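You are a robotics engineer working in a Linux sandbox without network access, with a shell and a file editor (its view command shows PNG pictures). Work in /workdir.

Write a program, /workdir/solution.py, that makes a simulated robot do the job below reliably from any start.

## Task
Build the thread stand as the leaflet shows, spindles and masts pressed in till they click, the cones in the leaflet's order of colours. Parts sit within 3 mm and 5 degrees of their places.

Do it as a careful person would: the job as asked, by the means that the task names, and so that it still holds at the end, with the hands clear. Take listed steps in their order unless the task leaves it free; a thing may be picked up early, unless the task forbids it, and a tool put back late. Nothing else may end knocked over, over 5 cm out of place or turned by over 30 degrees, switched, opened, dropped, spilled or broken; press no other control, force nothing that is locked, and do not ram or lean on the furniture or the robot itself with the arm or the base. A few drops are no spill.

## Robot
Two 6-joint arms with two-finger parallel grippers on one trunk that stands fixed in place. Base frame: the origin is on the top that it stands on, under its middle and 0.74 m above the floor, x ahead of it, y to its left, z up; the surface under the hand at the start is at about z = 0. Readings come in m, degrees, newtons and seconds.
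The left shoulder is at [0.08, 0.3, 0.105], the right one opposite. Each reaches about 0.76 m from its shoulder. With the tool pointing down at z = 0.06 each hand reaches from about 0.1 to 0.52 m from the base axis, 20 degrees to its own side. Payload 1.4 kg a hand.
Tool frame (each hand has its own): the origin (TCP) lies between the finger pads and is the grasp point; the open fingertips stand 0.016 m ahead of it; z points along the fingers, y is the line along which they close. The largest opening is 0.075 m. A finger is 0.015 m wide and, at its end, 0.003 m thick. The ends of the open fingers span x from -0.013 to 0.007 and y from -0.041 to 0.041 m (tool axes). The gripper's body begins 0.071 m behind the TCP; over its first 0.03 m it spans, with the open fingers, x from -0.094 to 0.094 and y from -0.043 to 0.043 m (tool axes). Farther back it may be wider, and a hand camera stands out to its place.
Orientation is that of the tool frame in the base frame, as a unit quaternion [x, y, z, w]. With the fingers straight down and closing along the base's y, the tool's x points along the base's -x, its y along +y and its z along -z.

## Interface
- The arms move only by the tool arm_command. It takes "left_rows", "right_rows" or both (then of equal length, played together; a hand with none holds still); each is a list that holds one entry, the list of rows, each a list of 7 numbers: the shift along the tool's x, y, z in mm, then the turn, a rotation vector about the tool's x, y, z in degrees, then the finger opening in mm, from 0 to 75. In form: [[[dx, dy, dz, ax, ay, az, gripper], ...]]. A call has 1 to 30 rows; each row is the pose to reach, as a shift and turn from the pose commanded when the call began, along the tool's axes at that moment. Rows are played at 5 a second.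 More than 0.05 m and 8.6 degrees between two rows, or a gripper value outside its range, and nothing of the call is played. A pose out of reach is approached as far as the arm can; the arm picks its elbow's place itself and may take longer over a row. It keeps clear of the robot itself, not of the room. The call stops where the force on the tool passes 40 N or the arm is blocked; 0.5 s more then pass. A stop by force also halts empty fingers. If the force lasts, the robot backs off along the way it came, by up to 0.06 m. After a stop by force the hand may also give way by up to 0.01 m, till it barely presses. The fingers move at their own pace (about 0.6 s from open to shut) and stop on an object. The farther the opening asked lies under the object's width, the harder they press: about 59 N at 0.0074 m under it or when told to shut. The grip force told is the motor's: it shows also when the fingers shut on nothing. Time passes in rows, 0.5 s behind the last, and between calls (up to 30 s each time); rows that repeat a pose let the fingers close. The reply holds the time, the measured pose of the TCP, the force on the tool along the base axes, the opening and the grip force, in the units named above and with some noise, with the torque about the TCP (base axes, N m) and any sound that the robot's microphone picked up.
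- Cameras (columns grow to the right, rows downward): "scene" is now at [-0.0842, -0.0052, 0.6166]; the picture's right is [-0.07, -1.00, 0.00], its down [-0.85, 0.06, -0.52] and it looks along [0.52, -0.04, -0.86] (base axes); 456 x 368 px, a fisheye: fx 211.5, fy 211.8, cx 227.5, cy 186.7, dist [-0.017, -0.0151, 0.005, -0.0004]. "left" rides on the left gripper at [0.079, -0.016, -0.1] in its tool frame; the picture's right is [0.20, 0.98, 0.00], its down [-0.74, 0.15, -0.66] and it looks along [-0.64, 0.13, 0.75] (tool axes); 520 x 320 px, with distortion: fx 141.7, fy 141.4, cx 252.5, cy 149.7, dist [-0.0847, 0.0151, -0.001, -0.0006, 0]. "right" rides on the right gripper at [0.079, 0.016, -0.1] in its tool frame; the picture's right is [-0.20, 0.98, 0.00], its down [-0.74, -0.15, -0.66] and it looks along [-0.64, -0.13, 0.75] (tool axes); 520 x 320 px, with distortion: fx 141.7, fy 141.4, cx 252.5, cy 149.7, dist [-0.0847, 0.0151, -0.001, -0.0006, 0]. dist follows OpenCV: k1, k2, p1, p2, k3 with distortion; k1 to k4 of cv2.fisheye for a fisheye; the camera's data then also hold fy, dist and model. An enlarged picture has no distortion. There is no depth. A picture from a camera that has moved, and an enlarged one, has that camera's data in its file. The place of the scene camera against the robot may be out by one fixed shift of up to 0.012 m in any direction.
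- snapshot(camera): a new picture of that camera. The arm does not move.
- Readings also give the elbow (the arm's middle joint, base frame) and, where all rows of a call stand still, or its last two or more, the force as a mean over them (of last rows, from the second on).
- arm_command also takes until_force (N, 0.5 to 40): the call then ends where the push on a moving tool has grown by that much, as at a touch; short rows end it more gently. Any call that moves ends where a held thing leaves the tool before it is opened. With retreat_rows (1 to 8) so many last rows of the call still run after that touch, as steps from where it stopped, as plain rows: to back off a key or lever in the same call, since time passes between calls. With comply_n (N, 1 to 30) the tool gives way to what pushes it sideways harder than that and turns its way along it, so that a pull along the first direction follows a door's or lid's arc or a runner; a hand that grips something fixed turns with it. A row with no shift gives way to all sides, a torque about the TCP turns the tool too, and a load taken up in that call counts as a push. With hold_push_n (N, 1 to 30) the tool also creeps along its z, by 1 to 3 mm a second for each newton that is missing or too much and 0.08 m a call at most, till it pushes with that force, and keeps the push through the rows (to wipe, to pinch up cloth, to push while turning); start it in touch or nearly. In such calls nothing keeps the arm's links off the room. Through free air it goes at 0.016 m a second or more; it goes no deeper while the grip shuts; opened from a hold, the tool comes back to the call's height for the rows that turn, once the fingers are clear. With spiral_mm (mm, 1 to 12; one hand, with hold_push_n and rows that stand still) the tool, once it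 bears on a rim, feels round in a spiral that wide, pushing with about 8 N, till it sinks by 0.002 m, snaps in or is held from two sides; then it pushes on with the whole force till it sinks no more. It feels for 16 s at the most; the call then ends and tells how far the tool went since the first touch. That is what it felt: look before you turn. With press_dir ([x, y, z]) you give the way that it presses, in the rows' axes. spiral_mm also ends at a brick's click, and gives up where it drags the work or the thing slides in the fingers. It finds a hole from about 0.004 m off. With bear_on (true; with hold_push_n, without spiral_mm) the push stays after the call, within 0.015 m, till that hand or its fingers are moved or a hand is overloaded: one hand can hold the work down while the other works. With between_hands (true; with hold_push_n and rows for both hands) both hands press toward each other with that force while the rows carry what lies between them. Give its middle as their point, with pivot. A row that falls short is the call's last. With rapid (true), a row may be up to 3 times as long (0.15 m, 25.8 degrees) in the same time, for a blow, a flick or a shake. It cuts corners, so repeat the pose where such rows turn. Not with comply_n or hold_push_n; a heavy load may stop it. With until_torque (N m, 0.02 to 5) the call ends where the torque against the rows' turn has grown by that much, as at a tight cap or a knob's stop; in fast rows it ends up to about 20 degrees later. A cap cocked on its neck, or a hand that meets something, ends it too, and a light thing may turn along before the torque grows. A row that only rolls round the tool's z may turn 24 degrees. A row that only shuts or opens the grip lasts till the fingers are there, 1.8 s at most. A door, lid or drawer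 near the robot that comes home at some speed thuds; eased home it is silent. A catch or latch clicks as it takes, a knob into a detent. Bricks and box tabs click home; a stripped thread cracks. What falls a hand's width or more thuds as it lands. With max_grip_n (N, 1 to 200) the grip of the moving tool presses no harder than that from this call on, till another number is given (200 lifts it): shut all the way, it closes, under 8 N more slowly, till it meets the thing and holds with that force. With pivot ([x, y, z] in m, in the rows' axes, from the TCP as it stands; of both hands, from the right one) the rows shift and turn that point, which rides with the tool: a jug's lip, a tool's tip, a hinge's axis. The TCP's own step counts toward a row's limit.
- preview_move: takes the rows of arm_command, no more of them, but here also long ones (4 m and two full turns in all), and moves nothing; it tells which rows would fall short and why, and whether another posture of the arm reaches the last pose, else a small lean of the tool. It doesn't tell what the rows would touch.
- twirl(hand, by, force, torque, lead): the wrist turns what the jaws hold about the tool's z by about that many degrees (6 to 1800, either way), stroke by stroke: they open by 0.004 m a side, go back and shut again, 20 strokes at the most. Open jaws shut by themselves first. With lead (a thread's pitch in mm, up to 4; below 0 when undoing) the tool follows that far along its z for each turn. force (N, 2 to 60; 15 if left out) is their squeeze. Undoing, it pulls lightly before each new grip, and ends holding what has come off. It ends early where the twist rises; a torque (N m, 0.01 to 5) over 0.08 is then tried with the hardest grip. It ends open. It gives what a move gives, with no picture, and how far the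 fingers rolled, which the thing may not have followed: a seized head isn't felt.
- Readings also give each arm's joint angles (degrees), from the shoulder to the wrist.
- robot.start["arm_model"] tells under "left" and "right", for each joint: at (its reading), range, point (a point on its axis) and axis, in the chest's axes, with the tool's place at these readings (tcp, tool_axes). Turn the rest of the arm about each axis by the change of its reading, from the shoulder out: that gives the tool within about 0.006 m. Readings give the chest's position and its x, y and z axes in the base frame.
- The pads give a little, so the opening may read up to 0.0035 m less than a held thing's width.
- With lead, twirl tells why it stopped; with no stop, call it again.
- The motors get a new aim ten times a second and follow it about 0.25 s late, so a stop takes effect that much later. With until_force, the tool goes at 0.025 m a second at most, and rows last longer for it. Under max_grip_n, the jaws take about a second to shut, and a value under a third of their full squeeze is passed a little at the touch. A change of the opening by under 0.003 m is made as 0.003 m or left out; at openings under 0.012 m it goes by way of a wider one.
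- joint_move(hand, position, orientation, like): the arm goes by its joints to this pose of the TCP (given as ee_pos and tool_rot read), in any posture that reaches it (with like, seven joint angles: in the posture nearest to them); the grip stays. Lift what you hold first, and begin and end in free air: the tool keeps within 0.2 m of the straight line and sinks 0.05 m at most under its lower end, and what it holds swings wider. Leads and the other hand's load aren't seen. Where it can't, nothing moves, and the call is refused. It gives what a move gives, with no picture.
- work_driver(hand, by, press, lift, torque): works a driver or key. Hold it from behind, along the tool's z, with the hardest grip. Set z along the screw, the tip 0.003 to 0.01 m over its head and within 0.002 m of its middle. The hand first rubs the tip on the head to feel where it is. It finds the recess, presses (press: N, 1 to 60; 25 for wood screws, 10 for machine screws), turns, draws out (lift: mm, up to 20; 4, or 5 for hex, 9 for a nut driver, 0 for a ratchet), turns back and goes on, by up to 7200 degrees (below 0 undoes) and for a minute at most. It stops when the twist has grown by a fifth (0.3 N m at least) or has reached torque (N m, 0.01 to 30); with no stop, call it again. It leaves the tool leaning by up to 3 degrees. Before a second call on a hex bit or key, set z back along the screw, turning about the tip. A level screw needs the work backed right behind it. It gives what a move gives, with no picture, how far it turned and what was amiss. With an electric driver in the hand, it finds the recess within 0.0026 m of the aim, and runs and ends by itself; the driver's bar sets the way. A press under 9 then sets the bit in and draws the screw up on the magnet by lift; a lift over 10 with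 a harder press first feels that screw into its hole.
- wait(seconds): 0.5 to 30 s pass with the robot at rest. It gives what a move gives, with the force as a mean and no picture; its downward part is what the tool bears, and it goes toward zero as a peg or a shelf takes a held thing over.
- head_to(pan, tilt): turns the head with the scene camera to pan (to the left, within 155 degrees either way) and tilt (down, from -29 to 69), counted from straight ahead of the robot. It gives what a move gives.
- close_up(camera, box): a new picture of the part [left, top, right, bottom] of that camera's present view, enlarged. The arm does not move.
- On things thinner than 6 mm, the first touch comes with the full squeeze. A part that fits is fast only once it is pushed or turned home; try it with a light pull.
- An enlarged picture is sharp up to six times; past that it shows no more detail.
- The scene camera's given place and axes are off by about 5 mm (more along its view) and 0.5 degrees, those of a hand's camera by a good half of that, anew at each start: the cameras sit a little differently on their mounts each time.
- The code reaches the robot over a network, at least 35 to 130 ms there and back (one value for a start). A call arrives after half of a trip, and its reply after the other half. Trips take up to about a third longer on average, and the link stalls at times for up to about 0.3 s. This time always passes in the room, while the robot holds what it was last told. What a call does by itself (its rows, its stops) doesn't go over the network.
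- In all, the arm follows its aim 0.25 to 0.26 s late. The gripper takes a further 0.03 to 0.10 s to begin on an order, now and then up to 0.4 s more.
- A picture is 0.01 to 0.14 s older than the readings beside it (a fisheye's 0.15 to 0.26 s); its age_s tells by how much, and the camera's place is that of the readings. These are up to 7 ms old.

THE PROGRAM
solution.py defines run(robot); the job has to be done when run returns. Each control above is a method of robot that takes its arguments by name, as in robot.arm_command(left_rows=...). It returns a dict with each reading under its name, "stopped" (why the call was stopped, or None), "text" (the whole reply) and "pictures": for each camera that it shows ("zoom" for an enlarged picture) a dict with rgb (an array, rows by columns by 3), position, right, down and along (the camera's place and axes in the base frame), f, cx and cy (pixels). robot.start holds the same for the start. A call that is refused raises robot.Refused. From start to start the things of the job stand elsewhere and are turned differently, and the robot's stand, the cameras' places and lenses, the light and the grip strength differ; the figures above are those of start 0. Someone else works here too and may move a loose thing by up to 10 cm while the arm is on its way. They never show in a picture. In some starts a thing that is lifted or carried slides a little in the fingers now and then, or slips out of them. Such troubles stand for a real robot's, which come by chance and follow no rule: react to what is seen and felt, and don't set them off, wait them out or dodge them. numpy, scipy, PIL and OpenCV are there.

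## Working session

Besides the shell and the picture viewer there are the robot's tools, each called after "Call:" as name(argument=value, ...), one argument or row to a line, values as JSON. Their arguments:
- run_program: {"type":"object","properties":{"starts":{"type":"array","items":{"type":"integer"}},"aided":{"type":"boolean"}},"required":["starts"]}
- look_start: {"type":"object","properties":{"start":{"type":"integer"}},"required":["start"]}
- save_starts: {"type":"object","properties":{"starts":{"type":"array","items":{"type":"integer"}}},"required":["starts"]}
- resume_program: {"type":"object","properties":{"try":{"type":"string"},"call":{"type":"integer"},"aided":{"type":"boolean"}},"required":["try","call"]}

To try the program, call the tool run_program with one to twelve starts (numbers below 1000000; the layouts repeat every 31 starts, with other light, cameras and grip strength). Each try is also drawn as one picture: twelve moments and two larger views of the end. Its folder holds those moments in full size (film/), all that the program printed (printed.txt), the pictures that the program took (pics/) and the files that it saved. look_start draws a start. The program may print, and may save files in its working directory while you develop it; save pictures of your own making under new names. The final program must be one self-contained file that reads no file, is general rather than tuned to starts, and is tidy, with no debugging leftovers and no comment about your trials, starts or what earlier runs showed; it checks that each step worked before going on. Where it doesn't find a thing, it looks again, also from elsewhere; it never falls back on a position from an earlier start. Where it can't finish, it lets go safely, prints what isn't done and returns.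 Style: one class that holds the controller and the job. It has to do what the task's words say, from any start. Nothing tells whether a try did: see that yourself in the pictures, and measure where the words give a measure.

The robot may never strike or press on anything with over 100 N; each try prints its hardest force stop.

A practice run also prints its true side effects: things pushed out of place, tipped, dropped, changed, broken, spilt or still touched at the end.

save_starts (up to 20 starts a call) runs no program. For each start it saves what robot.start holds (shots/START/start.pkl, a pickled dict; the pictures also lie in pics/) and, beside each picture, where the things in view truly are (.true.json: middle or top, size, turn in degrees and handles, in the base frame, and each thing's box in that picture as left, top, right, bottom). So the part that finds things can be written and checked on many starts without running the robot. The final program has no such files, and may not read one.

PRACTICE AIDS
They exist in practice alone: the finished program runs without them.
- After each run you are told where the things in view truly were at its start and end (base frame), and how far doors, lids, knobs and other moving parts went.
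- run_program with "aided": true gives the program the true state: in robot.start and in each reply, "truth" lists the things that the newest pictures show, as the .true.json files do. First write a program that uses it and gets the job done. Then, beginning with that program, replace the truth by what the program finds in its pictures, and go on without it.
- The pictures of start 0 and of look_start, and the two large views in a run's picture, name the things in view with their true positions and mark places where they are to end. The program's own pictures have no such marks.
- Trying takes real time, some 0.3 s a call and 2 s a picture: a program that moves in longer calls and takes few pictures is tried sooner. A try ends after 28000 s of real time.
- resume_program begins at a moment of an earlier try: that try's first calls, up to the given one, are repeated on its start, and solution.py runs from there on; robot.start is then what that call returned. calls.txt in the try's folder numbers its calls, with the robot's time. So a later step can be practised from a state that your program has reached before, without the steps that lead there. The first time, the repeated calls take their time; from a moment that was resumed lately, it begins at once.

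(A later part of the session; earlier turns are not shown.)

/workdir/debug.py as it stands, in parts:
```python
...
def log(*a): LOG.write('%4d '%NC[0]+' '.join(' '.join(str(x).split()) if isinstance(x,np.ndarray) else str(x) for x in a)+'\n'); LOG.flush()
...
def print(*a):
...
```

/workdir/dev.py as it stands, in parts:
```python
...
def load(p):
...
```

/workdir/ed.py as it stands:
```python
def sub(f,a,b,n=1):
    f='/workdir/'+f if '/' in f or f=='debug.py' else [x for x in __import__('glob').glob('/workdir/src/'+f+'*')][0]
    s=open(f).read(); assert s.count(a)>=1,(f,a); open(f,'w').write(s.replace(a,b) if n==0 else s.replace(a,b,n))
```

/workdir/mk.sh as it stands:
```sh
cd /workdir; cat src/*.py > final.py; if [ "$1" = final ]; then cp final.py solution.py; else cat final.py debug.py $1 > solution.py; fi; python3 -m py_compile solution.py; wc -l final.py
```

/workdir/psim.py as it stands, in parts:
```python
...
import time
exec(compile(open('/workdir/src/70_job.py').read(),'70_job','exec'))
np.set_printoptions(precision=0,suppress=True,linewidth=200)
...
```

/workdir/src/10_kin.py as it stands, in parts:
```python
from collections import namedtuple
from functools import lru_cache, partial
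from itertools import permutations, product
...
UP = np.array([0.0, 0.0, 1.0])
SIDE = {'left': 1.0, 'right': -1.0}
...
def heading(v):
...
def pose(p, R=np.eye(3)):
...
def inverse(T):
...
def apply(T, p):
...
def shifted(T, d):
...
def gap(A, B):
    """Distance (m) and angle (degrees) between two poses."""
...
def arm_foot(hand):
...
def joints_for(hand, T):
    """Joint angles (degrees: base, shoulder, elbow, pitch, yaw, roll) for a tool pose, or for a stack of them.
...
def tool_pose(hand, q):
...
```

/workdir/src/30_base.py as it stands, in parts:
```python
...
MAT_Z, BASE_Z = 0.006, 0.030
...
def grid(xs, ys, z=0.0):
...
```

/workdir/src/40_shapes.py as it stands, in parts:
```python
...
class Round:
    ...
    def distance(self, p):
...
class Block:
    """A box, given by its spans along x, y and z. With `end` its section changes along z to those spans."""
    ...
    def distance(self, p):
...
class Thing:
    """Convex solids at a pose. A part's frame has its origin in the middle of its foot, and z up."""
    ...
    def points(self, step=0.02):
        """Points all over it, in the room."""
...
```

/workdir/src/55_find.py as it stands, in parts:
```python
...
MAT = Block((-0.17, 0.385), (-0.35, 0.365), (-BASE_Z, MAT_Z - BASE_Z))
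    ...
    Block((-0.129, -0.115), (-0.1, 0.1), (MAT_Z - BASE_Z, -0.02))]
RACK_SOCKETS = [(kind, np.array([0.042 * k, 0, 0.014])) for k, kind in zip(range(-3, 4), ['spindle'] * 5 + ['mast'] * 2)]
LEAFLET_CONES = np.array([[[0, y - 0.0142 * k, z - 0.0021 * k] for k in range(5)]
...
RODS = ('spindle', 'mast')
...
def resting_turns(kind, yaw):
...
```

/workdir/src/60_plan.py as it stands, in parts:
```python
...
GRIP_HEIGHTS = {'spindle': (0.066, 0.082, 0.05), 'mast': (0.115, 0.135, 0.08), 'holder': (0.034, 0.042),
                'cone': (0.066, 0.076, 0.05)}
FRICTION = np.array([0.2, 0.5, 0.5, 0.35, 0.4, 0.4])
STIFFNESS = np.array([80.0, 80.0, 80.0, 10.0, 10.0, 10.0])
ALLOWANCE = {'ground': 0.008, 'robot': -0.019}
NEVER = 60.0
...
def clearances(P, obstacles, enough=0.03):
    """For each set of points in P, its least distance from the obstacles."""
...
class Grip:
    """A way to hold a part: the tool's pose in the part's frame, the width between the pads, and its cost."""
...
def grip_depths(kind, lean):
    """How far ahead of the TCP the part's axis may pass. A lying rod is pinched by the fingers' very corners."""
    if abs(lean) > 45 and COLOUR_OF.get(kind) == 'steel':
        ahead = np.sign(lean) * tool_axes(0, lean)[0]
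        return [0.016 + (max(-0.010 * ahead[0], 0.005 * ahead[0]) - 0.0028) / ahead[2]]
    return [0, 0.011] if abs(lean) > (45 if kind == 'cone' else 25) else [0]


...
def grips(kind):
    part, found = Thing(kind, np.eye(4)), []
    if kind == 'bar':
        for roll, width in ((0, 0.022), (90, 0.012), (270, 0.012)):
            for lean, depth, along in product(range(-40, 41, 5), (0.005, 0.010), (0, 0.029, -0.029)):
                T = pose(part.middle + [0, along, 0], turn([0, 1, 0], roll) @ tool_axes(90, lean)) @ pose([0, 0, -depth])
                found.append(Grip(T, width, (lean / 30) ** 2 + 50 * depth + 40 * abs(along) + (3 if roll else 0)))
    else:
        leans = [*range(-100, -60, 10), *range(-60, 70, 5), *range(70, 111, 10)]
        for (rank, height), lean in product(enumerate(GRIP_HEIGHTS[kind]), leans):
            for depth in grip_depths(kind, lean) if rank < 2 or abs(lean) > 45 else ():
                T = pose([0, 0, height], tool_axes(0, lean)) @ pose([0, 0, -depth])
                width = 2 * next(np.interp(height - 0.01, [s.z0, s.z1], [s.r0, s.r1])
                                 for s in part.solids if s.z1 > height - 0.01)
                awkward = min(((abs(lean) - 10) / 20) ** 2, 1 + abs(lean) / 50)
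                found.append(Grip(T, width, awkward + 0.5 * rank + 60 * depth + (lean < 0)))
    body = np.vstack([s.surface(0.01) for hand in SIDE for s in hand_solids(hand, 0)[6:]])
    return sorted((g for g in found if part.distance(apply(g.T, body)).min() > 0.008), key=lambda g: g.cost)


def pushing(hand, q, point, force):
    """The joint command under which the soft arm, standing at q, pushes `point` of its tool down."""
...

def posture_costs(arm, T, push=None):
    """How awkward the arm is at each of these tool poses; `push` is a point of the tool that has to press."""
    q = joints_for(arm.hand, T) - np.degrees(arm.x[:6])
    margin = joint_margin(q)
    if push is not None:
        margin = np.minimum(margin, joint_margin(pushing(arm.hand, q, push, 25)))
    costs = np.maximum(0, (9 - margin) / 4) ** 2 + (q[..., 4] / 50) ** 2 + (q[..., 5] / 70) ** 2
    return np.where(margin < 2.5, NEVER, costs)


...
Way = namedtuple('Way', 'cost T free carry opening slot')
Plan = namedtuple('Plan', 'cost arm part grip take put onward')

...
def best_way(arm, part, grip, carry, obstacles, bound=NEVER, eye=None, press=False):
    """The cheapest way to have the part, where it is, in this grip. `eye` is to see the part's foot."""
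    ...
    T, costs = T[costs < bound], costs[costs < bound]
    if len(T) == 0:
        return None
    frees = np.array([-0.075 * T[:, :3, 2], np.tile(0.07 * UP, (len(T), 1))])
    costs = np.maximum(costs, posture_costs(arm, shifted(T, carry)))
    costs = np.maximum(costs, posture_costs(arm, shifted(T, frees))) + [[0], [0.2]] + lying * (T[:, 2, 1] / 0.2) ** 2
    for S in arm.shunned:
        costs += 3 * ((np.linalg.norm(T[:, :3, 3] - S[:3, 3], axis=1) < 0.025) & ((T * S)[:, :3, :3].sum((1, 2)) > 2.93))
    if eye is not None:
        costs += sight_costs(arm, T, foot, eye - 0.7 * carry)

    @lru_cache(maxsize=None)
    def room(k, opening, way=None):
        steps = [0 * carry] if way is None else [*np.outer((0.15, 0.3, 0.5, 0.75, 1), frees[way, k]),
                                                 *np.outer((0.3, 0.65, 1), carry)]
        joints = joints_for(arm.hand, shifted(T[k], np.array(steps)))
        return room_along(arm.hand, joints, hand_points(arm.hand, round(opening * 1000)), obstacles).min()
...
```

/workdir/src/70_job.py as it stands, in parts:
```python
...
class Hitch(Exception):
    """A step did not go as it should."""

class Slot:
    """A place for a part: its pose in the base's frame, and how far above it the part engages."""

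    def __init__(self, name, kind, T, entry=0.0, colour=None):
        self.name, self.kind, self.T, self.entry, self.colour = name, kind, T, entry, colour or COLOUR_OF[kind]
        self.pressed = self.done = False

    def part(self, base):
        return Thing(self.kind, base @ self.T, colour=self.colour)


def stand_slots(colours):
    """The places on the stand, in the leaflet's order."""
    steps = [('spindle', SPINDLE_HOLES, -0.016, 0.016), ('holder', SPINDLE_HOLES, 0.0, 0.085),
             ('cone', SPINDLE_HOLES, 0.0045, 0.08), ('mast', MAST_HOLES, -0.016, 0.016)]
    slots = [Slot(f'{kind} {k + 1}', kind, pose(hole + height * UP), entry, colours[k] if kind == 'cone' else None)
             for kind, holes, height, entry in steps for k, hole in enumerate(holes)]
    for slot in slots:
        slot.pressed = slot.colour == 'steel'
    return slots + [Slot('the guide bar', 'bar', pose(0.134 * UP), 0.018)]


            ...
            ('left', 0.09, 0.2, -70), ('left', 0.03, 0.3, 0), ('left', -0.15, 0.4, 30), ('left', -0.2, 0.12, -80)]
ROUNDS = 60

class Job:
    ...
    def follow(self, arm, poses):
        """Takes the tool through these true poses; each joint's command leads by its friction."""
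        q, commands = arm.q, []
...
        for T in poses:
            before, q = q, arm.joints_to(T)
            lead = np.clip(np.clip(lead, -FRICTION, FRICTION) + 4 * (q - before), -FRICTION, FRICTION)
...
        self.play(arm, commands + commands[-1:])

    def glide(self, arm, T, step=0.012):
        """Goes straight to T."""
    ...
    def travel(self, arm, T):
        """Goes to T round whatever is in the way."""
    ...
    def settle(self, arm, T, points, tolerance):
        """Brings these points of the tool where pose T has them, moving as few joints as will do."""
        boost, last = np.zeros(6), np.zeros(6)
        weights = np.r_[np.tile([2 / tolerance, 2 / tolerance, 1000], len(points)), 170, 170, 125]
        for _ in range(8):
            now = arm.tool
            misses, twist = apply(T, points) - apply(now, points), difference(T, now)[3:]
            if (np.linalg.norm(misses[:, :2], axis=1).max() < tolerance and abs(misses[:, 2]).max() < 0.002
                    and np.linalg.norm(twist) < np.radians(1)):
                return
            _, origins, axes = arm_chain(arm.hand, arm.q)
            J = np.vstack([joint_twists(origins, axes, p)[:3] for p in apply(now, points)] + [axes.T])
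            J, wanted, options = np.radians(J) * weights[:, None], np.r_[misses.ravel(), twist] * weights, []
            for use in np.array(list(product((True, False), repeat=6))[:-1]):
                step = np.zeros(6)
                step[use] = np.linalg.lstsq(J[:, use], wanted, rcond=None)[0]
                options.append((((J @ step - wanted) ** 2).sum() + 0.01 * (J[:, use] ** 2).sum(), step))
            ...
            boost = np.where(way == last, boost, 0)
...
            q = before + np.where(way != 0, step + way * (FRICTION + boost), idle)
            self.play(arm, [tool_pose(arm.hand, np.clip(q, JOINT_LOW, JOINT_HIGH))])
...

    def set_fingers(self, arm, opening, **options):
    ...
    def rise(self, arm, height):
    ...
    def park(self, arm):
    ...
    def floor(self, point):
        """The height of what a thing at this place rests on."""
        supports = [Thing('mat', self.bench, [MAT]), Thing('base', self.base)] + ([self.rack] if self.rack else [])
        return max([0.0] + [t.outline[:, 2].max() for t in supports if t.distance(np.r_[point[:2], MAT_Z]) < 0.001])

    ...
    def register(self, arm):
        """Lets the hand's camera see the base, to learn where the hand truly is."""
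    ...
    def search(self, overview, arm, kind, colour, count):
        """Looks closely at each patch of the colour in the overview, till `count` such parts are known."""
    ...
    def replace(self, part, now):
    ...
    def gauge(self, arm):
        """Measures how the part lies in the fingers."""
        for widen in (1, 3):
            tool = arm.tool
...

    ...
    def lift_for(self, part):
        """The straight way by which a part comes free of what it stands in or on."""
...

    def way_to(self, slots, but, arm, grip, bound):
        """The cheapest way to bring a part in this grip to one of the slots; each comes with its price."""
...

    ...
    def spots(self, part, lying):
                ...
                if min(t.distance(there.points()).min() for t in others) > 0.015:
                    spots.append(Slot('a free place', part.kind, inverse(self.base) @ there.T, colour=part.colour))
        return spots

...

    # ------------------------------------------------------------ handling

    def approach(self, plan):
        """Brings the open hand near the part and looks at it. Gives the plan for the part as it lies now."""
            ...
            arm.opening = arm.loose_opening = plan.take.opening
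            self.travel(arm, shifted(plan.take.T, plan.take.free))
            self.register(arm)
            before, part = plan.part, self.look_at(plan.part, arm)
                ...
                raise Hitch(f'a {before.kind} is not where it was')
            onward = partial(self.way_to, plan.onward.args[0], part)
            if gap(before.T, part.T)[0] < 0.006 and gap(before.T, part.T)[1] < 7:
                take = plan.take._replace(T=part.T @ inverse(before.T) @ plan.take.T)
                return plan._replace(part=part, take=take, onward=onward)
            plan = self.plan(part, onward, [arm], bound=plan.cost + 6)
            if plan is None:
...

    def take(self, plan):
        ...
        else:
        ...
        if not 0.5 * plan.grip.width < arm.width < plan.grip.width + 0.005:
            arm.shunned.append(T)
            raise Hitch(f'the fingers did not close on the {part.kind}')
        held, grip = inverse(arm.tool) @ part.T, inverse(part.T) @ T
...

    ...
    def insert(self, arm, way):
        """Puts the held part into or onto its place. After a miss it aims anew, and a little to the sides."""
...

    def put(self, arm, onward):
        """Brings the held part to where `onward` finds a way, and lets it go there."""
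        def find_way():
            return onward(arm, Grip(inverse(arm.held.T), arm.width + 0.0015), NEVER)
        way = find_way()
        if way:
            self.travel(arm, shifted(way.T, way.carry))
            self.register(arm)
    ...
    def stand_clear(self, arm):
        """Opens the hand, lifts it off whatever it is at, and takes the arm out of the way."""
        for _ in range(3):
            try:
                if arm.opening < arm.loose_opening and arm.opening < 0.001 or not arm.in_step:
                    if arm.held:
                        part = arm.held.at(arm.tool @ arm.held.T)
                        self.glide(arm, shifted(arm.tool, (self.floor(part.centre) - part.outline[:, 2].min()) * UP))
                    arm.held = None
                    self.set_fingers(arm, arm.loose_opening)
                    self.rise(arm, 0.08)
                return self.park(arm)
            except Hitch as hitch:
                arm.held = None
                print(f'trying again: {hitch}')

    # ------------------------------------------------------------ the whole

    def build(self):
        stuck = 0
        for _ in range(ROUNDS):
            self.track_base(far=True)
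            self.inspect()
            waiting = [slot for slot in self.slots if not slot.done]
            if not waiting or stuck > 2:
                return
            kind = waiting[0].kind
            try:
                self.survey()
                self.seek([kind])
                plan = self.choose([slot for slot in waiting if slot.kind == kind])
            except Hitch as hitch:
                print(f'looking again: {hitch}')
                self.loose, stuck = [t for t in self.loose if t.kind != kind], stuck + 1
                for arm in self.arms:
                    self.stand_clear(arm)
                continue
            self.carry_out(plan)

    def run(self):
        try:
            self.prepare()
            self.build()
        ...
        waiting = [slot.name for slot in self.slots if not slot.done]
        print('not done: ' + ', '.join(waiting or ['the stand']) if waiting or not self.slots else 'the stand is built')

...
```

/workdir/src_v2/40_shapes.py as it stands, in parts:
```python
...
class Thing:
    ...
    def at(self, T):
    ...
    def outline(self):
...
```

```bash
cd /workdir && python3 - <<'E'
from ed import sub
sub('60',"'cone': (0.066, 0.076, 0.05)}","'cone': (0.066, 0.076, 0.05, 0.036, 0.022)}")
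sub('60',"Plan = namedtuple('Plan', 'cost arm part grip take put onward')","Plan = namedtuple('Plan', 'cost arm part grip take put targets')")
s=open('src/70_job.py').read()
a=s.index('    def way_to'); b=s.index('    # ------------------------------------------------------------ handling')
s=s[:a]+'''    def way_to(self, targets, arm, grip, obstacles, bound=NEVER):
        """The cheapest way to bring a part in this grip to one of the targets: slots, each with its price."""
        best = None
        for slot, price in sorted(targets, key=lambda target: target[1]):
            if price >= bound or slot.entry and not grip.camera_below and slot.kind != 'bar':
                continue
            part = slot.part(self.base)
            eased = part.kind == 'holder' and not slot.entry and part.lean < 10
            way = best_way(arm, part, grip.eased() if eased else grip, (slot.entry + 0.018 if slot.entry else 0.04) * UP,
                           obstacles, bound - price, self.scene.eye if slot.entry else None, slot.pressed)
            if way:
                bound = way.cost + price
                best = way._replace(cost=bound, slot=slot)
        return best

    def plan(self, part, targets, arms, bound=NEVER, but=None):
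        """The cheapest plan to take the part to one of the targets."""
        best, obstacles, lift = None, self.obstacles(but or part), self.lift_for(part)
        least = min([NEVER] + [price for _, price in targets])
        for grip, arm in product(grips(part.kind), arms):
            left = bound - grip.cost
            take = left > least and best_way(arm, part, grip, lift, obstacles, left - least)
            put = take and self.way_to(targets, arm, grip, obstacles, left - take.cost)
            if put:
                bound = grip.cost + take.cost + put.cost
                best = Plan(bound, arm, part, grip, take, put, targets)
        return best

    def free_places(self, part):
        """Level places within easy reach that have the most room round them."""
        others = [t for t in self.obstacles(part) if t.kind != 'ground']
        places = grid(np.arange(-0.28, 0.16, 0.02), np.arange(-0.36, 0.52, 0.02), MAT_Z - BASE_Z).reshape(-1, 3)
        to_edge = abs(Block(*zip(MAT.low[:2], MAT.high[:2]), (-1, 1)).distance(places))
        places = apply(self.bench, places[to_edge > 0.03])
        reach = np.min([abs(np.linalg.norm((places - arm_foot(hand))[:, :2], axis=1) - 0.31) for hand in SIDE], axis=0)
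        room = np.min([t.distance(places + 0.01 * UP) for t in others], axis=0)
        merit = np.minimum(room, 0.09) - 0.3 * np.maximum(reach - 0.04, 0)
        for _ in range(4):
            place = places[np.argmax(merit)]
            merit[np.linalg.norm(places - place, axis=1) < 0.11] = -1
            yield place

    def spots(self, part, lying):
        """Slots where the part may be set down for a while, lying or standing."""
        poses, entry, turns = [], 0.0, resting_turns(part.kind, heading(self.bench[:3, 1]))
        if part.kind in RODS and not lying:
            poses, entry = [self.rack.T @ pose(at) for kind, at in RACK_SOCKETS if self.rack and kind == part.kind], 0.018
        elif part.kind == 'bar' and not lying:
            poses = [self.bench @ BAR_ON_REST]
        else:
            for place, R in product(self.free_places(part), turns if part.kind == 'bar' else turns[1:] if lying else turns[:1]):
                height = self.floor(place) - ((part.corners - part.middle) @ R.T)[:, 2].min()
                poses.append(pose(np.r_[place[:2], height] - R @ part.middle, R))
        others = [t for t in self.obstacles(part) if t.kind not in ('ground', 'rest', 'rack' if entry else '')]
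        return [Slot('a free place', part.kind, inverse(self.base) @ T, entry, part.colour) for T in poses
                if clearances(part.at(T).points()[None], others)[0] > 0.012]

    def detour(self, part, targets, bound):
        """A plan that first sets the part down where it is better to take."""
        best, aside = None, []
        for lying in (False, True):
            onward, limit = targets + aside, bound - REGRIP
            for spot in self.spots(part, lying):
                then = self.plan(spot.part(self.base), onward, self.arms, limit, part)
                if then:
                    aside, limit = aside + [(spot, REGRIP + then.cost)], min(limit, then.cost + 3)
            best = self.plan(part, aside, self.arms, bound) or best
            bound = best.cost if best else bound
        return best

    def choose(self, slots):
        """The plan for the next part of this step. What lies on the base is in the way, and goes first."""
        parts = [t for t in self.loose if t.kind == slots[0].kind]
        in_way = [t for t in parts if Thing('base', self.base).distance(t.points()).min() < 0.003 and t.centre[2] > BASE_Z]
        options = []
        for part in sorted(in_way or parts, key=lambda t: (t.lean < 45) == (t.kind == 'cone')):
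            others = [t for t in self.loose if t is not part]
            targets = [(slot, 0.0) for slot in slots if slot.colour == part.colour
                       and all(t.distance(slot.part(self.base).points(0.01)).min() > 0.002 for t in others)][:1]
            plan = self.plan(part, targets, self.arms)
            if plan and plan.cost < 5:
                return plan
            options.append((plan.cost if plan else NEVER, part, targets, plan))
        for cost, part, targets, plan in sorted(options, key=lambda option: option[0]):
            plan = cost > 9 and self.detour(part, targets, cost) or plan
            if plan:
                return plan
        raise Hitch(f'there is no way to take a {slots[0].kind}')

'''+s[b:]
open('src/70_job.py','w').write(s)
sub('70',"ROUNDS = 60","ROUNDS, REGRIP = 60, 3.0")
sub('55',"RACK_SOCKETS =","BAR_ON_REST = pose([-0.122, 0, -0.012])\nRACK_SOCKETS =")
E
(python3 psim.py 0,1,2,3,4,6,7,8,9,10 cone,bar 4.5 > a.txt &  python3 psim.py 11,12,13,14,15,16,17,18,19 cone,bar 4.5 > b.txt; wait); cat a.txt b.txt | sed 's/a free place/free/; s/the guide //; s/navy//; s/\. / /g; s/\.\]/]/g'
```

```text
0 bar  -> bar  5s cost 18.2 right [285 -67 17] lean 90 grip 90/6 | take 8.5 p[285 -69 27] hd 90 tilt 10 o21 | put 6.0 p[ 361 -110 170] hd 10 tilt 90
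1 cone blue -> free (lean 0) 28s cost 13.6 left [121 82 19] lean 95 grip 60/72 | take 3.0 p[97 88 26] hd -22 tilt 36 o51 | put 6.7 p[154 64 72] hd -130 tilt 60
1 bar  -> bar  0s cost 9.0 left [ 245 -103 24] lean 0 grip 35/10 | take 0.3 p[245 -71 28] hd -90 tilt 35 o46 | put 5.9 p[368 -71 174] hd -90 tilt 35
2 bar  -> bar  1s cost 8.0 left [203 -78 17] lean 0 grip 35/14 | take 0.2 p[190 -46 25] hd -68 tilt 35 o46 | put 4.8 p[359 -71 178] hd -90 tilt 35
3 cone blue -> free (lean 0) 30s cost 15.2 left [118 137 19] lean 95 grip 70/70 | take 7.4 p[ 95 135 27] hd 18 tilt 26 o45 | put 4.8 p[145 -50 70] hd -80 tilt 70
3 bar  -> free (lean 0) 3s cost 14.4 right [ 262 -101 24] lean 0 grip 0/16 | take 1.9 p[ 262 -101 34] hd 0 tilt 0 o46 | put 12.0 p[ 245 -100 34] hd 0 tilt 0
3 bar  -> bar  0s cost 8.7 left [ 245 -100 24] lean 0 grip 35/10 | take 0.3 p[245 -68 28] hd -90 tilt 35 o46 | put 5.6 p[367 -68 174] hd -90 tilt 35
4 cone blue -> free (lean 0) 27s cost 14.0 left [114 92 19] lean 95 grip 70/80 | take 2.8 p[81 92 26] hd -15 tilt 26 o59 | put 6.6 p[133 88 80] hd -130 tilt 70
4 bar  -> bar  3s cost 15.7 left [ 177 -170 6] lean 0 grip 35/10 | take 7.5 p[ 177 -138 10] hd -90 tilt 35 o46 | put 5.5 p[367 -68 174] hd -90 tilt 35
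6 cone yellow -> cone 2  3s cost 8.0 left [255 330 19] lean 95 grip 70/70 | take 1.3 p[254 353 27] hd -88 tilt 25 o60 | put 3.6 p[367 -32 104] hd -90 tilt 70
6 cone white -> free (lean 95) 23s cost 15.9 right [113 88 19] lean 95 grip 80/68 | take 1.4 p[92 84 28] hd 11 tilt 15 o60 | put 10.2 p[293 144 34] hd 74 tilt 17
6 cone white -> cone 4  1s cost 6.6 left [307 160 25] lean 95 grip 55/82 | take 1.8 p[282 135 31] hd 45 tilt 40 o50 | put 1.5 p[ 364 -150 117] hd -70 tilt 55
6 bar  -> bar  2s cost 11.9 left [ 185 -121 12] lean 0 grip 35/10 | take 3.7 p[177 -90 16] hd -76 tilt 35 o46 | put 5.4 p[367 -68 174] hd -90 tilt 35
7 cone yellow -> free (lean 95) 24s cost 15.6 left [113 152 19] lean 95 grip 90/22 | take 0.4 p[137 145 21] hd -16 tilt 5 o67 | put 9.4 p[407 195 27] hd -90 tilt 5
7 cone yellow -> cone 2  0s cost 5.4 left [407 220 25] lean 95 grip 50/73 | take 2.0 p[407 246 31] hd -90 tilt 45 o60 | put 0.7 p[365 -34 108] hd -80 tilt 50
7 bar  -> bar  0s cost 8.3 left [ 245 -100 24] lean 0 grip 35/10 | take 0.3 p[245 -68 28] hd -90 tilt 35 o46 | put 5.2 p[367 -68 174] hd -90 tilt 35
8 cone yellow -> cone 2  22s cost 11.9 left [311 325 19] lean 95 grip 80/78 | take 0.8 p[316 356 27] hd -100 tilt 15 o59 | put 7.3 p[352 -34 112] hd -89 tilt 80
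8 bar  -> bar  0s cost 6.4 left [ 231 -105 24] lean 0 grip 35/10 | take 0.3 p[230 -73 28] hd -89 tilt 35 o46 | put 3.4 p[353 -71 174] hd -89 tilt 35
9 cone white -> free (lean 0) 23s cost 10.5 left [210 299 19] lean 95 grip 70/70 | take 1.5 p[211 322 27] hd -106 tilt 26 o60 | put 6.0 p[280 143 76] hd -10 tilt 70
9 bar  -> bar  1s cost 10.2 left [ 248 -148 24] lean 0 grip 35/14 | take 2.0 p[ 249 -113 32] hd -92 tilt 35 o46 | put 5.1 p[358 -82 178] hd -88 tilt 35
10 cone red -> free (lean 95) 18s cost 15.1 left [128 161 19] lean 95 grip 100/22 | take 0.4 p[153 161 21] hd 180 tilt 5 o67 | put 8.7 p[327 385 21] hd -90 tilt 5
10 cone red -> cone 1  0s cost 4.9 left [327 360 19] lean 95 grip 60/72 | take 1.3 p[327 335 26] hd 90 tilt 35 o60 | put 0.7 p[362 24 106] hd -60 tilt 60
10 bar  -> bar  0s cost 8.5 left [ 245 -100 24] lean 0 grip 35/10 | take 0.3 p[245 -68 28] hd -90 tilt 35 o46 | put 5.5 p[367 -68 174] hd -90 tilt 35
11 cone blue -> cone 3  1s cost 4.7 left [195 359 54] lean 0 grip 15/76 | take 2.2 p[195 359 82] hd 60 tilt 15 o59 | put 2.0 p[348 100 110] hd -47 tilt 15
11 bar  -> bar  1s cost 8.3 left [161 88 17] lean 0 grip 35/10 | take 1.2 p[149 65 21] hd -118 tilt 35 o46 | put 4.4 p[349 74 174] hd -87 tilt 35
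12 FAIL there is no way to take a bar 6s
13 cone red -> cone 1  0s cost 5.4 left [351 312 19] lean 95 grip 70/70 | take 1.6 p[344 334 27] hd -73 tilt 25 o60 | put 0.7 p[352 19 104] hd -59 tilt 70
13 bar  -> bar  0s cost 6.9 left [ 237 -108 24] lean 0 grip 35/10 | take 0.3 p[236 -76 28] hd -89 tilt 35 o46 | put 3.8 p[359 -74 174] hd -89 tilt 35
14 cone green -> free (lean 0) 23s cost 11.0 left [340 313 19] lean 95 grip 70/70 | take 1.7 p[345 335 27] hd -103 tilt 25 o60 | put 6.3 p[288 155 76] hd -10 tilt 70
14 cone yellow -> free (lean 95) 18s cost 15.1 left [ 84 102 19] lean 95 grip 100/64 | take 1.1 p[ 67 102 28] hd -179 tilt 5 o60 | put 9.4 p[416 234 34] hd 92 tilt 5
14 cone yellow -> cone 2  0s cost 5.4 left [416 217 25] lean 95 grip 50/73 | take 2.2 p[416 243 31] hd -88 tilt 45 o60 | put 0.6 p[344 -39 108] hd -78 tilt 50
14 bar  -> bar  0s cost 5.9 left [ 223 -122 24] lean 0 grip 35/14 | take 0.2 p[223 -87 32] hd -90 tilt 35 o46 | put 2.7 p[346 -71 178] hd -88 tilt 35
15 cone yellow -> cone 2  1s cost 5.8 left [279 312 19] lean 95 grip 70/80 | take 0.7 p[286 344 26] hd -102 tilt 25 o59 | put 1.5 p[360 -42 114] hd -92 tilt 70
15 bar  -> bar  2s cost 9.3 right [ 236 -106 24] lean 0 grip 35/10 | take 0.8 p[237 -80 28] hd 88 tilt 35 o46 | put 5.8 p[359 -84 174] hd 88 tilt 35
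16 cone yellow -> cone 2  3s cost 7.6 left [342 303 19] lean 95 grip 70/80 | take 2.6 p[342 336 26] hd -75 tilt 26 o59 | put 1.4 p[354 -46 114] hd -91 tilt 70
16 cone blue -> free (lean 0) 30s cost 12.7 left [109 105 19] lean 95 grip 55/50 | take 2.5 p[107 106 19] hd -14 tilt 40 o63 | put 6.1 p[297 147 56] hd -110 tilt 55
16 bar  -> bar  0s cost 7.8 left [ 230 -113 24] lean 0 grip 35/10 | take 0.3 p[231 -81 28] hd -91 tilt 35 o46 | put 4.7 p[353 -82 174] hd -91 tilt 35
17 cone blue -> free (lean 95) 29s cost 15.8 left [113 93 19] lean 95 grip 100/64 | take 1.4 p[96 91 28] hd -173 tilt 5 o60 | put 9.7 p[307 177 34] hd 90 tilt 5
17 cone blue -> cone 3  1s cost 6.1 left [307 160 25] lean 95 grip 50/83 | take 2.4 p[307 196 30] hd -90 tilt 45 o59 | put 0.6 p[364 -92 118] hd -70 tilt 50
17 bar  -> bar  2s cost 11.1 left [ 200 -125 17] lean 0 grip 35/10 | take 3.2 p[209 -94 21] hd -106 tilt 35 o37 | put 5.1 p[367 -68 174] hd -90 tilt 35
18 cone green -> free (lean 0) 33s cost 17.6 right [120 115 19] lean 95 grip 60/82 | take 4.6 p[ 86 108 26] hd 12 tilt 35 o50 | put 8.7 p[297 160 88] hd -0 tilt 60
18 cone yellow -> free (lean 95) 24s cost 15.7 left [119 161 19] lean 95 grip 100/22 | take 0.3 p[144 158 21] hd 173 tilt 5 o67 | put 9.3 p[327 385 21] hd -90 tilt 5
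18 cone yellow -> cone 2  0s cost 5.5 left [327 360 19] lean 95 grip 60/72 | take 1.3 p[327 335 26] hd 90 tilt 35 o60 | put 1.3 p[367 -32 106] hd -90 tilt 60
18 bar  -> bar  0s cost 8.5 left [ 245 -100 24] lean 0 grip 35/10 | take 0.3 p[245 -68 28] hd -90 tilt 35 o46 | put 5.4 p[367 -68 174] hd -90 tilt 35
19 FAIL there is no way to take a cone 25s
19 bar  -> bar  6s cost 15.8 right [ 192 -155 12] lean 0 grip 30/10 | take 5.6 p[ 194 -181 16] hd -86 tilt 30 o37 | put 7.8 p[ 362 -112 174] hd 88 tilt 30
```

```bash
cd /workdir && awk '/def look_at/,/def overview/' src/70_job.py | head -24; cat src/20_view.py | sed -n 1,87p | grep -vE '^\s*$' | head -75
```

```text
    def look_at(self, part, arm=None):
        """The loose part as it lies now, or None if it is not there."""
        views, others = self.views_of(arm, part, 0.02), self.things(part)
        found = fit(part, views, resting_spread(part, 0.005), others)
        if arm and (part.lean > 25 or found.match < 0.45):
            free = fit(fit(part, views, motions(0.007, 7), others), views, motions(0.003, 3), others)
            found = max(found, free, key=lambda f: f.match)
        if part.kind == 'bar':
            rolls = [found] + [fit(found.turned([0, 1, 0], roll), views, resting_spread(found, 0.003), others)
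                               for roll in (90, 180, 270)]
            found = max(rolls, key=lambda f: f.match * (0.3 + np.mean([eyelet_share(v, f) for v in views] or [0])))
        if part.kind == 'mast' and part.lean > 45:
            found = max(found, fit(found.turned([1, 0, 0], 180), views, motions(0.002, 1), others), key=lambda f: f.match)
        return found if found.match > LEAST_MATCH[part.kind] else None

    def search(self, overview, arm, kind, colour, count):
        """Looks closely at each patch of the colour in the overview, till `count` such parts are known."""
        part, found = Thing(kind, np.eye(4), colour=colour), []
        printed = [t for t in self.fixtures if t.kind == 'leaflet']
        alike = [t for t in self.things() if t.colour == part.colour or t.kind == 'base' and kind != 'holder']
        area = Thing('area', self.bench, [OWN_AREA])
        for point in patches(overview, part.colour, 0.008, area, printed + alike)[:count + 4] if count > 0 else ():
            if any(t.distance(point) < 0.012 for t in found):
                continue
# ---------------------------------------------------------------- pictures
class View:
    """A picture with its camera. The pose T has the picture's right, down and along as its axes."""
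    def __init__(self, data, T=None, white=None):
        self.data, self.white = data, white
        self.cover, self.maps = [], {}
        self.rgb = np.ascontiguousarray(data['rgb'][..., :3])
        self.h, self.w = self.rgb.shape[:2]
        self.T = camera_pose(data) if T is None else T
        self.f = np.array([data['f'], data.get('fy', data['f'])], float)
        self.c = np.array([data['cx'], data['cy']], float)
        self.dist = None if data.get('dist') is None else np.asarray(data['dist'], float)
        self.fisheye = data.get('model') == 'fisheye'
    @property
    def eye(self):
        return self.T[:3, 3]
    def moved(self, T):
        return View(self.data, T, self.white)
    def project(self, P):
        q = (np.asarray(P, float) - self.eye) @ self.T[:3, :3]
        z = np.maximum(q[..., 2:], 1e-4)
        n = q[..., :2] / z
        if self.dist is not None:
            r2 = (n * n).sum(-1, keepdims=True)
            k = self.dist
            if self.fisheye:
                r = np.sqrt(r2) + 1e-12
                t = np.arctan(r)
                n = n / r * t * (1 + k[0] * t ** 2 + k[1] * t ** 4 + k[2] * t ** 6 + k[3] * t ** 8)
            else:
                x, y = n[..., :1], n[..., 1:]
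                skew = np.concatenate([2 * k[2] * x * y + k[3] * (r2 + 2 * x * x),
                                       k[2] * (r2 + 2 * y * y) + 2 * k[3] * x * y], -1)
                n = n * (1 + k[0] * r2 + k[1] * r2 ** 2 + k[4] * r2 ** 3) + skew
        return n * self.f + self.c
    def rays(self, uv):
        uv = np.asarray(uv, float)
        n = (uv - self.c) / self.f
        if self.dist is not None:
            flat, K = n.reshape(-1, 1, 2), np.eye(3)
            if self.fisheye:
                n = cv2.fisheye.undistortPoints(flat, K, self.dist)
            else:
                n = cv2.undistortPointsIter(flat, K, self.dist, None, None, (cv2.TERM_CRITERIA_COUNT, 30, 0))
            n = n.reshape(uv.shape)
        d = np.concatenate([n, np.ones_like(n[..., :1])], -1) @ self.T[:3, :3].T
        return d / np.linalg.norm(d, axis=-1, keepdims=True)
    def on_plane(self, uv, point, normal=UP):
        d = self.rays(uv)
        return self.eye + d * (((np.asarray(point) - self.eye) @ normal) / (d @ normal))[..., None]
    def at_height(self, uv, z):
        return self.on_plane(uv, [0, 0, z])
    def shows(self, P, margin=2):
        uv = self.project(P)
        ahead = (np.asarray(P, float) - self.eye) @ self.T[:3, 2] > 0.01
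        return ahead & (uv >= margin).all(-1) & (uv[..., 0] < self.w - 1 - margin) & (uv[..., 1] < self.h - 1 - margin)
    def pixel_size(self, P):
        """Metres that one pixel spans at this point."""
        return float((np.asarray(P) - self.eye) @ self.T[:3, 2] / self.f[0])
    def sample(self, P, image=None):
        """Colours at a grid of points in the room."""
        return sample(self.rgb if image is None else image, self.project(P))
def camera_pose(data):
    u, _, vt = np.linalg.svd(np.array([data['right'], data['down'], data['along']], float).T)
    return pose(data['position'], u @ vt)
def sample(image, uv):
    uv = np.asarray(uv, np.float32)
    flat = uv.reshape(-1, uv.shape[-2] if uv.ndim > 1 else 1, 2)
    out = cv2.remap(image.astype(np.float32), flat, None, cv2.INTER_LINEAR, borderMode=cv2.BORDER_REPLICATE)
    return out.reshape(uv.shape[:-1] + image.shape[2:])
```

```bash
cd /workdir && python3 - <<'E'
from ed import sub
sub('60',"(0.005, 0.010), (0, 0.029, -0.029)):","(0.005, 0.010), 0.029 * np.arange(-3, 4)):")
sub('60',"40 * abs(along)","35 * abs(along)")
sub('60',"leans = [*range(-100, -60, 10), *range(-60, 70, 5), *range(70, 111, 10)]","leans = [*range(-130, -60, 10), *range(-60, 70, 5), *range(70, 141, 10)]")
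sub('60',"    return [0, 0.011] if abs(lean) > (45 if kind == 'cone' else 25) else [0]","    return [0] + ([0.007] if kind == 'cone' and abs(lean) > 45 else [0.01] if kind != 'cone' and abs(lean) > 25 else [])")
sub('60',"STIFFNESS =","WEIGHT = {'spindle': 0.2, 'mast': 1.0, 'holder': 0.15, 'cone': 0.85, 'bar': 1.1}\nSTIFFNESS =")
sub('60',"    if eye is not None:","    if eye is not None and part.kind != 'bar':")
sub('70','''        """Takes the tool through these true poses; each joint's command leads by its friction."""
        q, commands = arm.q, []
        lead = joints_for(arm.hand, arm.command) - q
''','''        """Takes the tool through these true poses; each joint's command leads by its friction and its load."""
        q, commands = arm.q, []
        lead = joints_for(arm.hand, arm.command) - bearing(arm, q)
''')
sub('70',"commands.append(tool_pose(arm.hand, q + lead))","commands.append(tool_pose(arm.hand, bearing(arm, q) + lead))")
sub('70','''            idle = np.clip(joints_for(arm.hand, arm.command) - before, -0.7 * FRICTION, 0.7 * FRICTION)
            q = before + np.where''','''            idle = np.clip(joints_for(arm.hand, arm.command) - bearing(arm, before), -0.7 * FRICTION, 0.7 * FRICTION)
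            q = bearing(arm, before) + np.where''')
sub('60','def posture_costs','''def bearing(arm, q):
    """The joint command under which the arm stays at q with what it holds."""
    return pushing(arm.hand, q, arm.held.centre, -WEIGHT[arm.held.kind]) if arm.held else q


def posture_costs''')
sub('70','''            onward = partial(self.way_to, plan.onward.args[0], part)
''','')
sub('70',"plan._replace(part=part, take=take, onward=onward)","plan._replace(part=part, take=take)")
sub('70',"self.plan(part, onward, [arm], bound=plan.cost + 6)","self.plan(part, plan.targets, [arm], plan.cost + 6)")
sub('70','''            arm.shunned.append(T)
            raise Hitch(f'the fingers did not''','''            raise Hitch(f'the fingers did not''')
sub('70','''    def put(self, arm, onward):
        """Brings the held part to where `onward` finds a way, and lets it go there."""
        def find_way():
            return onward(arm, Grip(inverse(arm.held.T), arm.width + 0.0015), NEVER)
''','''    def put(self, arm, targets):
        """Brings the held part to one of the targets, and lets it go there."""
        def find_way():
            return self.way_to(targets, arm, Grip(inverse(arm.held.T), arm.width + 0.0015), self.obstacles())
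''')
s=open('src/70_job.py').read()
a=s.index('        way = find_way()\n        if way:\n            self.travel'); b=s.index('    # ------------------------------------------------------------ the whole')
s=s[:a]+'''
        for _ in range(3):
            way, before = find_way(), arm.held.T
            if way is None:
                raise Hitch(f'the {arm.held.kind} cannot be put down in this grip')
            with shunning(arm, way.T):
                self.travel(arm, shifted(way.T, way.carry))
            self.register(arm)
            self.gauge(arm)
            if gap(before, arm.held.T)[0] < 0.006 and gap(before, arm.held.T)[1] < 6:
                break
        with shunning(arm, way.T):
            if way.slot.entry:
                self.insert(arm, way)
            else:
                self.set_down(arm, way)
        arm.held, way.slot.done = None, True
        self.set_fingers(arm, way.opening)
        self.glide(arm, shifted(arm.tool, way.free))

    def carry_out(self, plan):
        """Takes a part and puts it in its place; if that fails with the part in the hand, it is set down."""
        arm = plan.arm
        with forgiving():
            plan = self.approach(plan)
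            with shunning(arm, plan.take.T):
                self.take(plan)
            self.put(arm, plan.targets)
        for aside in (False, True, True):
            with forgiving():
                if arm.held:
                    self.rise(arm, 0.04)
                    self.put(arm, [(spot, REGRIP * lying) for lying in (False, True) for spot in self.spots(arm.held, lying)]
                             if aside else plan.targets)
        self.stand_clear(arm)

    def stand_clear(self, arm):
        """Opens the hand, lifts it off whatever it is at, and takes the arm out of the way."""
        for _ in range(3):
            with forgiving():
                part, arm.held = arm.held and arm.held.at(arm.tool @ arm.held.T), None
                if part:
                    self.glide(arm, shifted(arm.tool, (self.floor(part.centre) - part.box[0, 2]) * UP))
                if arm.opening == 0 or not arm.in_step:
                    self.set_fingers(arm, arm.loose_opening)
                    self.rise(arm, 0.08)
                return self.park(arm)

'''+s[b:]
open('src/70_job.py','w').write(s)
sub('70','''    def put(self''','''    def set_down(self, arm, way):
        """Lowers the held part till it rests on the free place."""
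        part = arm.held.at(way.T @ arm.held.T)
        self.glide(arm, shifted(way.T, (self.floor(part.centre) - part.box[0, 2] - 0.001) * UP), 0.006)

    def put(self''')
sub('70','''class Slot:''','''@contextmanager
def forgiving():
    """A hitch ends this block, and the job goes on."""
    try:
        yield
    except Hitch as hitch:
        print(f'trying again: {hitch}')


@contextmanager
def shunning(arm, T):
    """If this block fails for any reason but a slip, later plans prefer other poses than T."""
    try:
        yield
    except Hitch as hitch:
        arm.shunned += [] if 'left the tool' in str(hitch) else [T] * (3 if 'reach' in str(hitch) else 1)
        raise


class Slot:''')
sub('10',"from functools import lru_cache, partial","from contextlib import contextmanager\nfrom functools import lru_cache")
sub('70',"            self.travel(arm, shifted(plan.take.T, plan.take.free))\n","            with shunning(arm, plan.take.T):\n                self.travel(arm, shifted(plan.take.T, plan.take.free))\n")
sub('70',"for widen in (1, 3):","for widen in (1, 3, 8):")
sub('70',"        supports = [Thing('mat', self.bench, [MAT]), Thing('base', self.base)] + ([self.rack] if self.rack else [])\n        return max([0.0] + [t.outline[:, 2].max()","        supports = [Thing('mat', self.bench, [MAT]), Thing('base', self.base)] + ([self.rack] if self.rack else [])\n        return max([0.0] + [t.box[1, 2]")
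E
grep -n "partial\|onward" src/*.py; (python3 psim.py 12,19,0,4,6,17,9 bar 0 > a.txt &  python3 psim.py 19,8,15 cone 4.5 > b.txt; wait); cat a.txt b.txt | sed 's/a free place/free/; s/the guide //; s/navy//; s/\. / /g; s/\.\]/]/g'
```

```text
src/70_job.py:500:            onward, limit = targets + aside, bound - REGRIP
src/70_job.py:502:                then = self.plan(spot.part(self.base), onward, self.arms, limit, part)
12 bar  -> bar  1s cost 8.0 left [185 -99 12] lean 0 grip 40/14 | take 3.0 p[178 -35 20] hd -84 tilt 40 o46 | put 0.7 p[367 -86 178] hd -90 tilt 40
19 bar  -> bar  1s cost 8.1 left [ 192 -155 12] lean 0 grip 40/14 | take 3.0 p[188 -91 20] hd -86 tilt 40 o46 | put 0.8 p[363 -74 178] hd -92 tilt 40
0 bar  -> bar  8s cost 14.9 right [285 -67 17] lean 90 grip 90/6 | take 8.5 p[285 -69 27] hd 90 tilt 10 o21 | put 2.8 p[ 361 -110 170] hd 10 tilt 90
4 bar  -> bar  3s cost 9.3 left [ 177 -170 6] lean 0 grip 40/14 | take 4.1 p[ 177 -106 14] hd -90 tilt 40 o46 | put 0.9 p[367 -36 178] hd -90 tilt 40
6 bar  -> bar  1s cost 5.6 left [ 185 -121 12] lean 0 grip 40/14 | take 0.4 p[169 -58 20] hd -76 tilt 40 o37 | put 0.9 p[367 -36 178] hd -90 tilt 40
17 bar  -> bar  1s cost 8.6 left [ 200 -125 17] lean 0 grip 35/10 | take 3.2 p[209 -94 21] hd -106 tilt 35 o37 | put 2.8 p[367 -68 174] hd -90 tilt 35
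9 bar  -> bar  1s cost 7.5 left [ 248 -148 24] lean 0 grip 35/14 | take 2.8 p[250 -84 32] hd -92 tilt 35 o46 | put 0.8 p[357 -53 178] hd -88 tilt 35
19 cone green -> free (lean 95) 28s cost 26.6 right [158 258 19] lean 95 grip 140/17 | take 8.0 p[172 231 26] hd 123 tilt 46 o52 | put 12.4 p[248 104 32] hd 43 tilt 45
19 cone green -> free (lean 0) 13s cost 9.1 left [270 125 25] lean 95 grip 65/69 | take 1.0 p[286 140 29] hd -137 tilt 30 o60 | put 5.3 p[266 130 75] hd -50 tilt 65
8 cone yellow -> free (lean 95) 27s cost 13.3 left [311 325 19] lean 95 grip 80/67 | take 0.6 p[315 345 24] hd -100 tilt 15 o60 | put 9.6 p[326 337 24] hd 91 tilt 15
8 cone yellow -> cone 2  0s cost 5.3 left [326 357 19] lean 95 grip 60/80 | take 1.4 p[326 324 22] hd 91 tilt 35 o59 | put 0.8 p[352 -39 114] hd -79 tilt 60
15 cone yellow -> cone 2  0s cost 4.9 left [279 312 19] lean 95 grip 70/78 | take 0.8 p[286 343 23] hd -102 tilt 25 o59 | put 0.9 p[358 -46 113] hd -72 tilt 70
```

```bash
cd /workdir && echo "ROUNDS=30" >> debug.py && sh mk.sh && cat > rep.py <<'E'
"""short report of a run: python3 rep.py 014 [starts]"""
import sys,glob,re
for d in sorted(glob.glob(f'/workdir/runs/{sys.argv[1]}_start*'),key=lambda d:int(d.split('start')[-1])):
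    s=d.split('start')[-1]
    if len(sys.argv)>2 and s not in sys.argv[2].split(','): continue
    L=open(d+'/log.txt').read().split('\n'); out=[]; aims={}; last=None
    for l in L:
        if 'AIM' in l: k=l.split('AIM ')[1]; aims[k]=aims.get(k,0)+1
        elif '===' in l:
            last=l
            if re.search(r'lean (4[5-9]|[5-9]\d|1\d\d) ',l) or 'free' in l or float(re.search(r'cost ([\d.]+)',l).group(1))>9: out.append(l); last=None
        elif 'PRINT' in l and 'is built' not in l or 'Error' in l or 'TEXT' in l and ('snap' not in l or 'thud' in l) and 'reach' not in l and 'left the tool' not in l:
            if last: out.append(last); last=None
            out.append(l)
    print('---',s,'aims',{k:v for k,v in aims.items() if v>1})
    for l in out[:24]: print(re.sub(r'\s+',' ',l.replace('a free place','free').replace('trying again:','').replace('PRINT','!').replace('. ',' ').replace('.]',']').replace('=== ',''))[:175])
E
```

```text
1951 final.py
```

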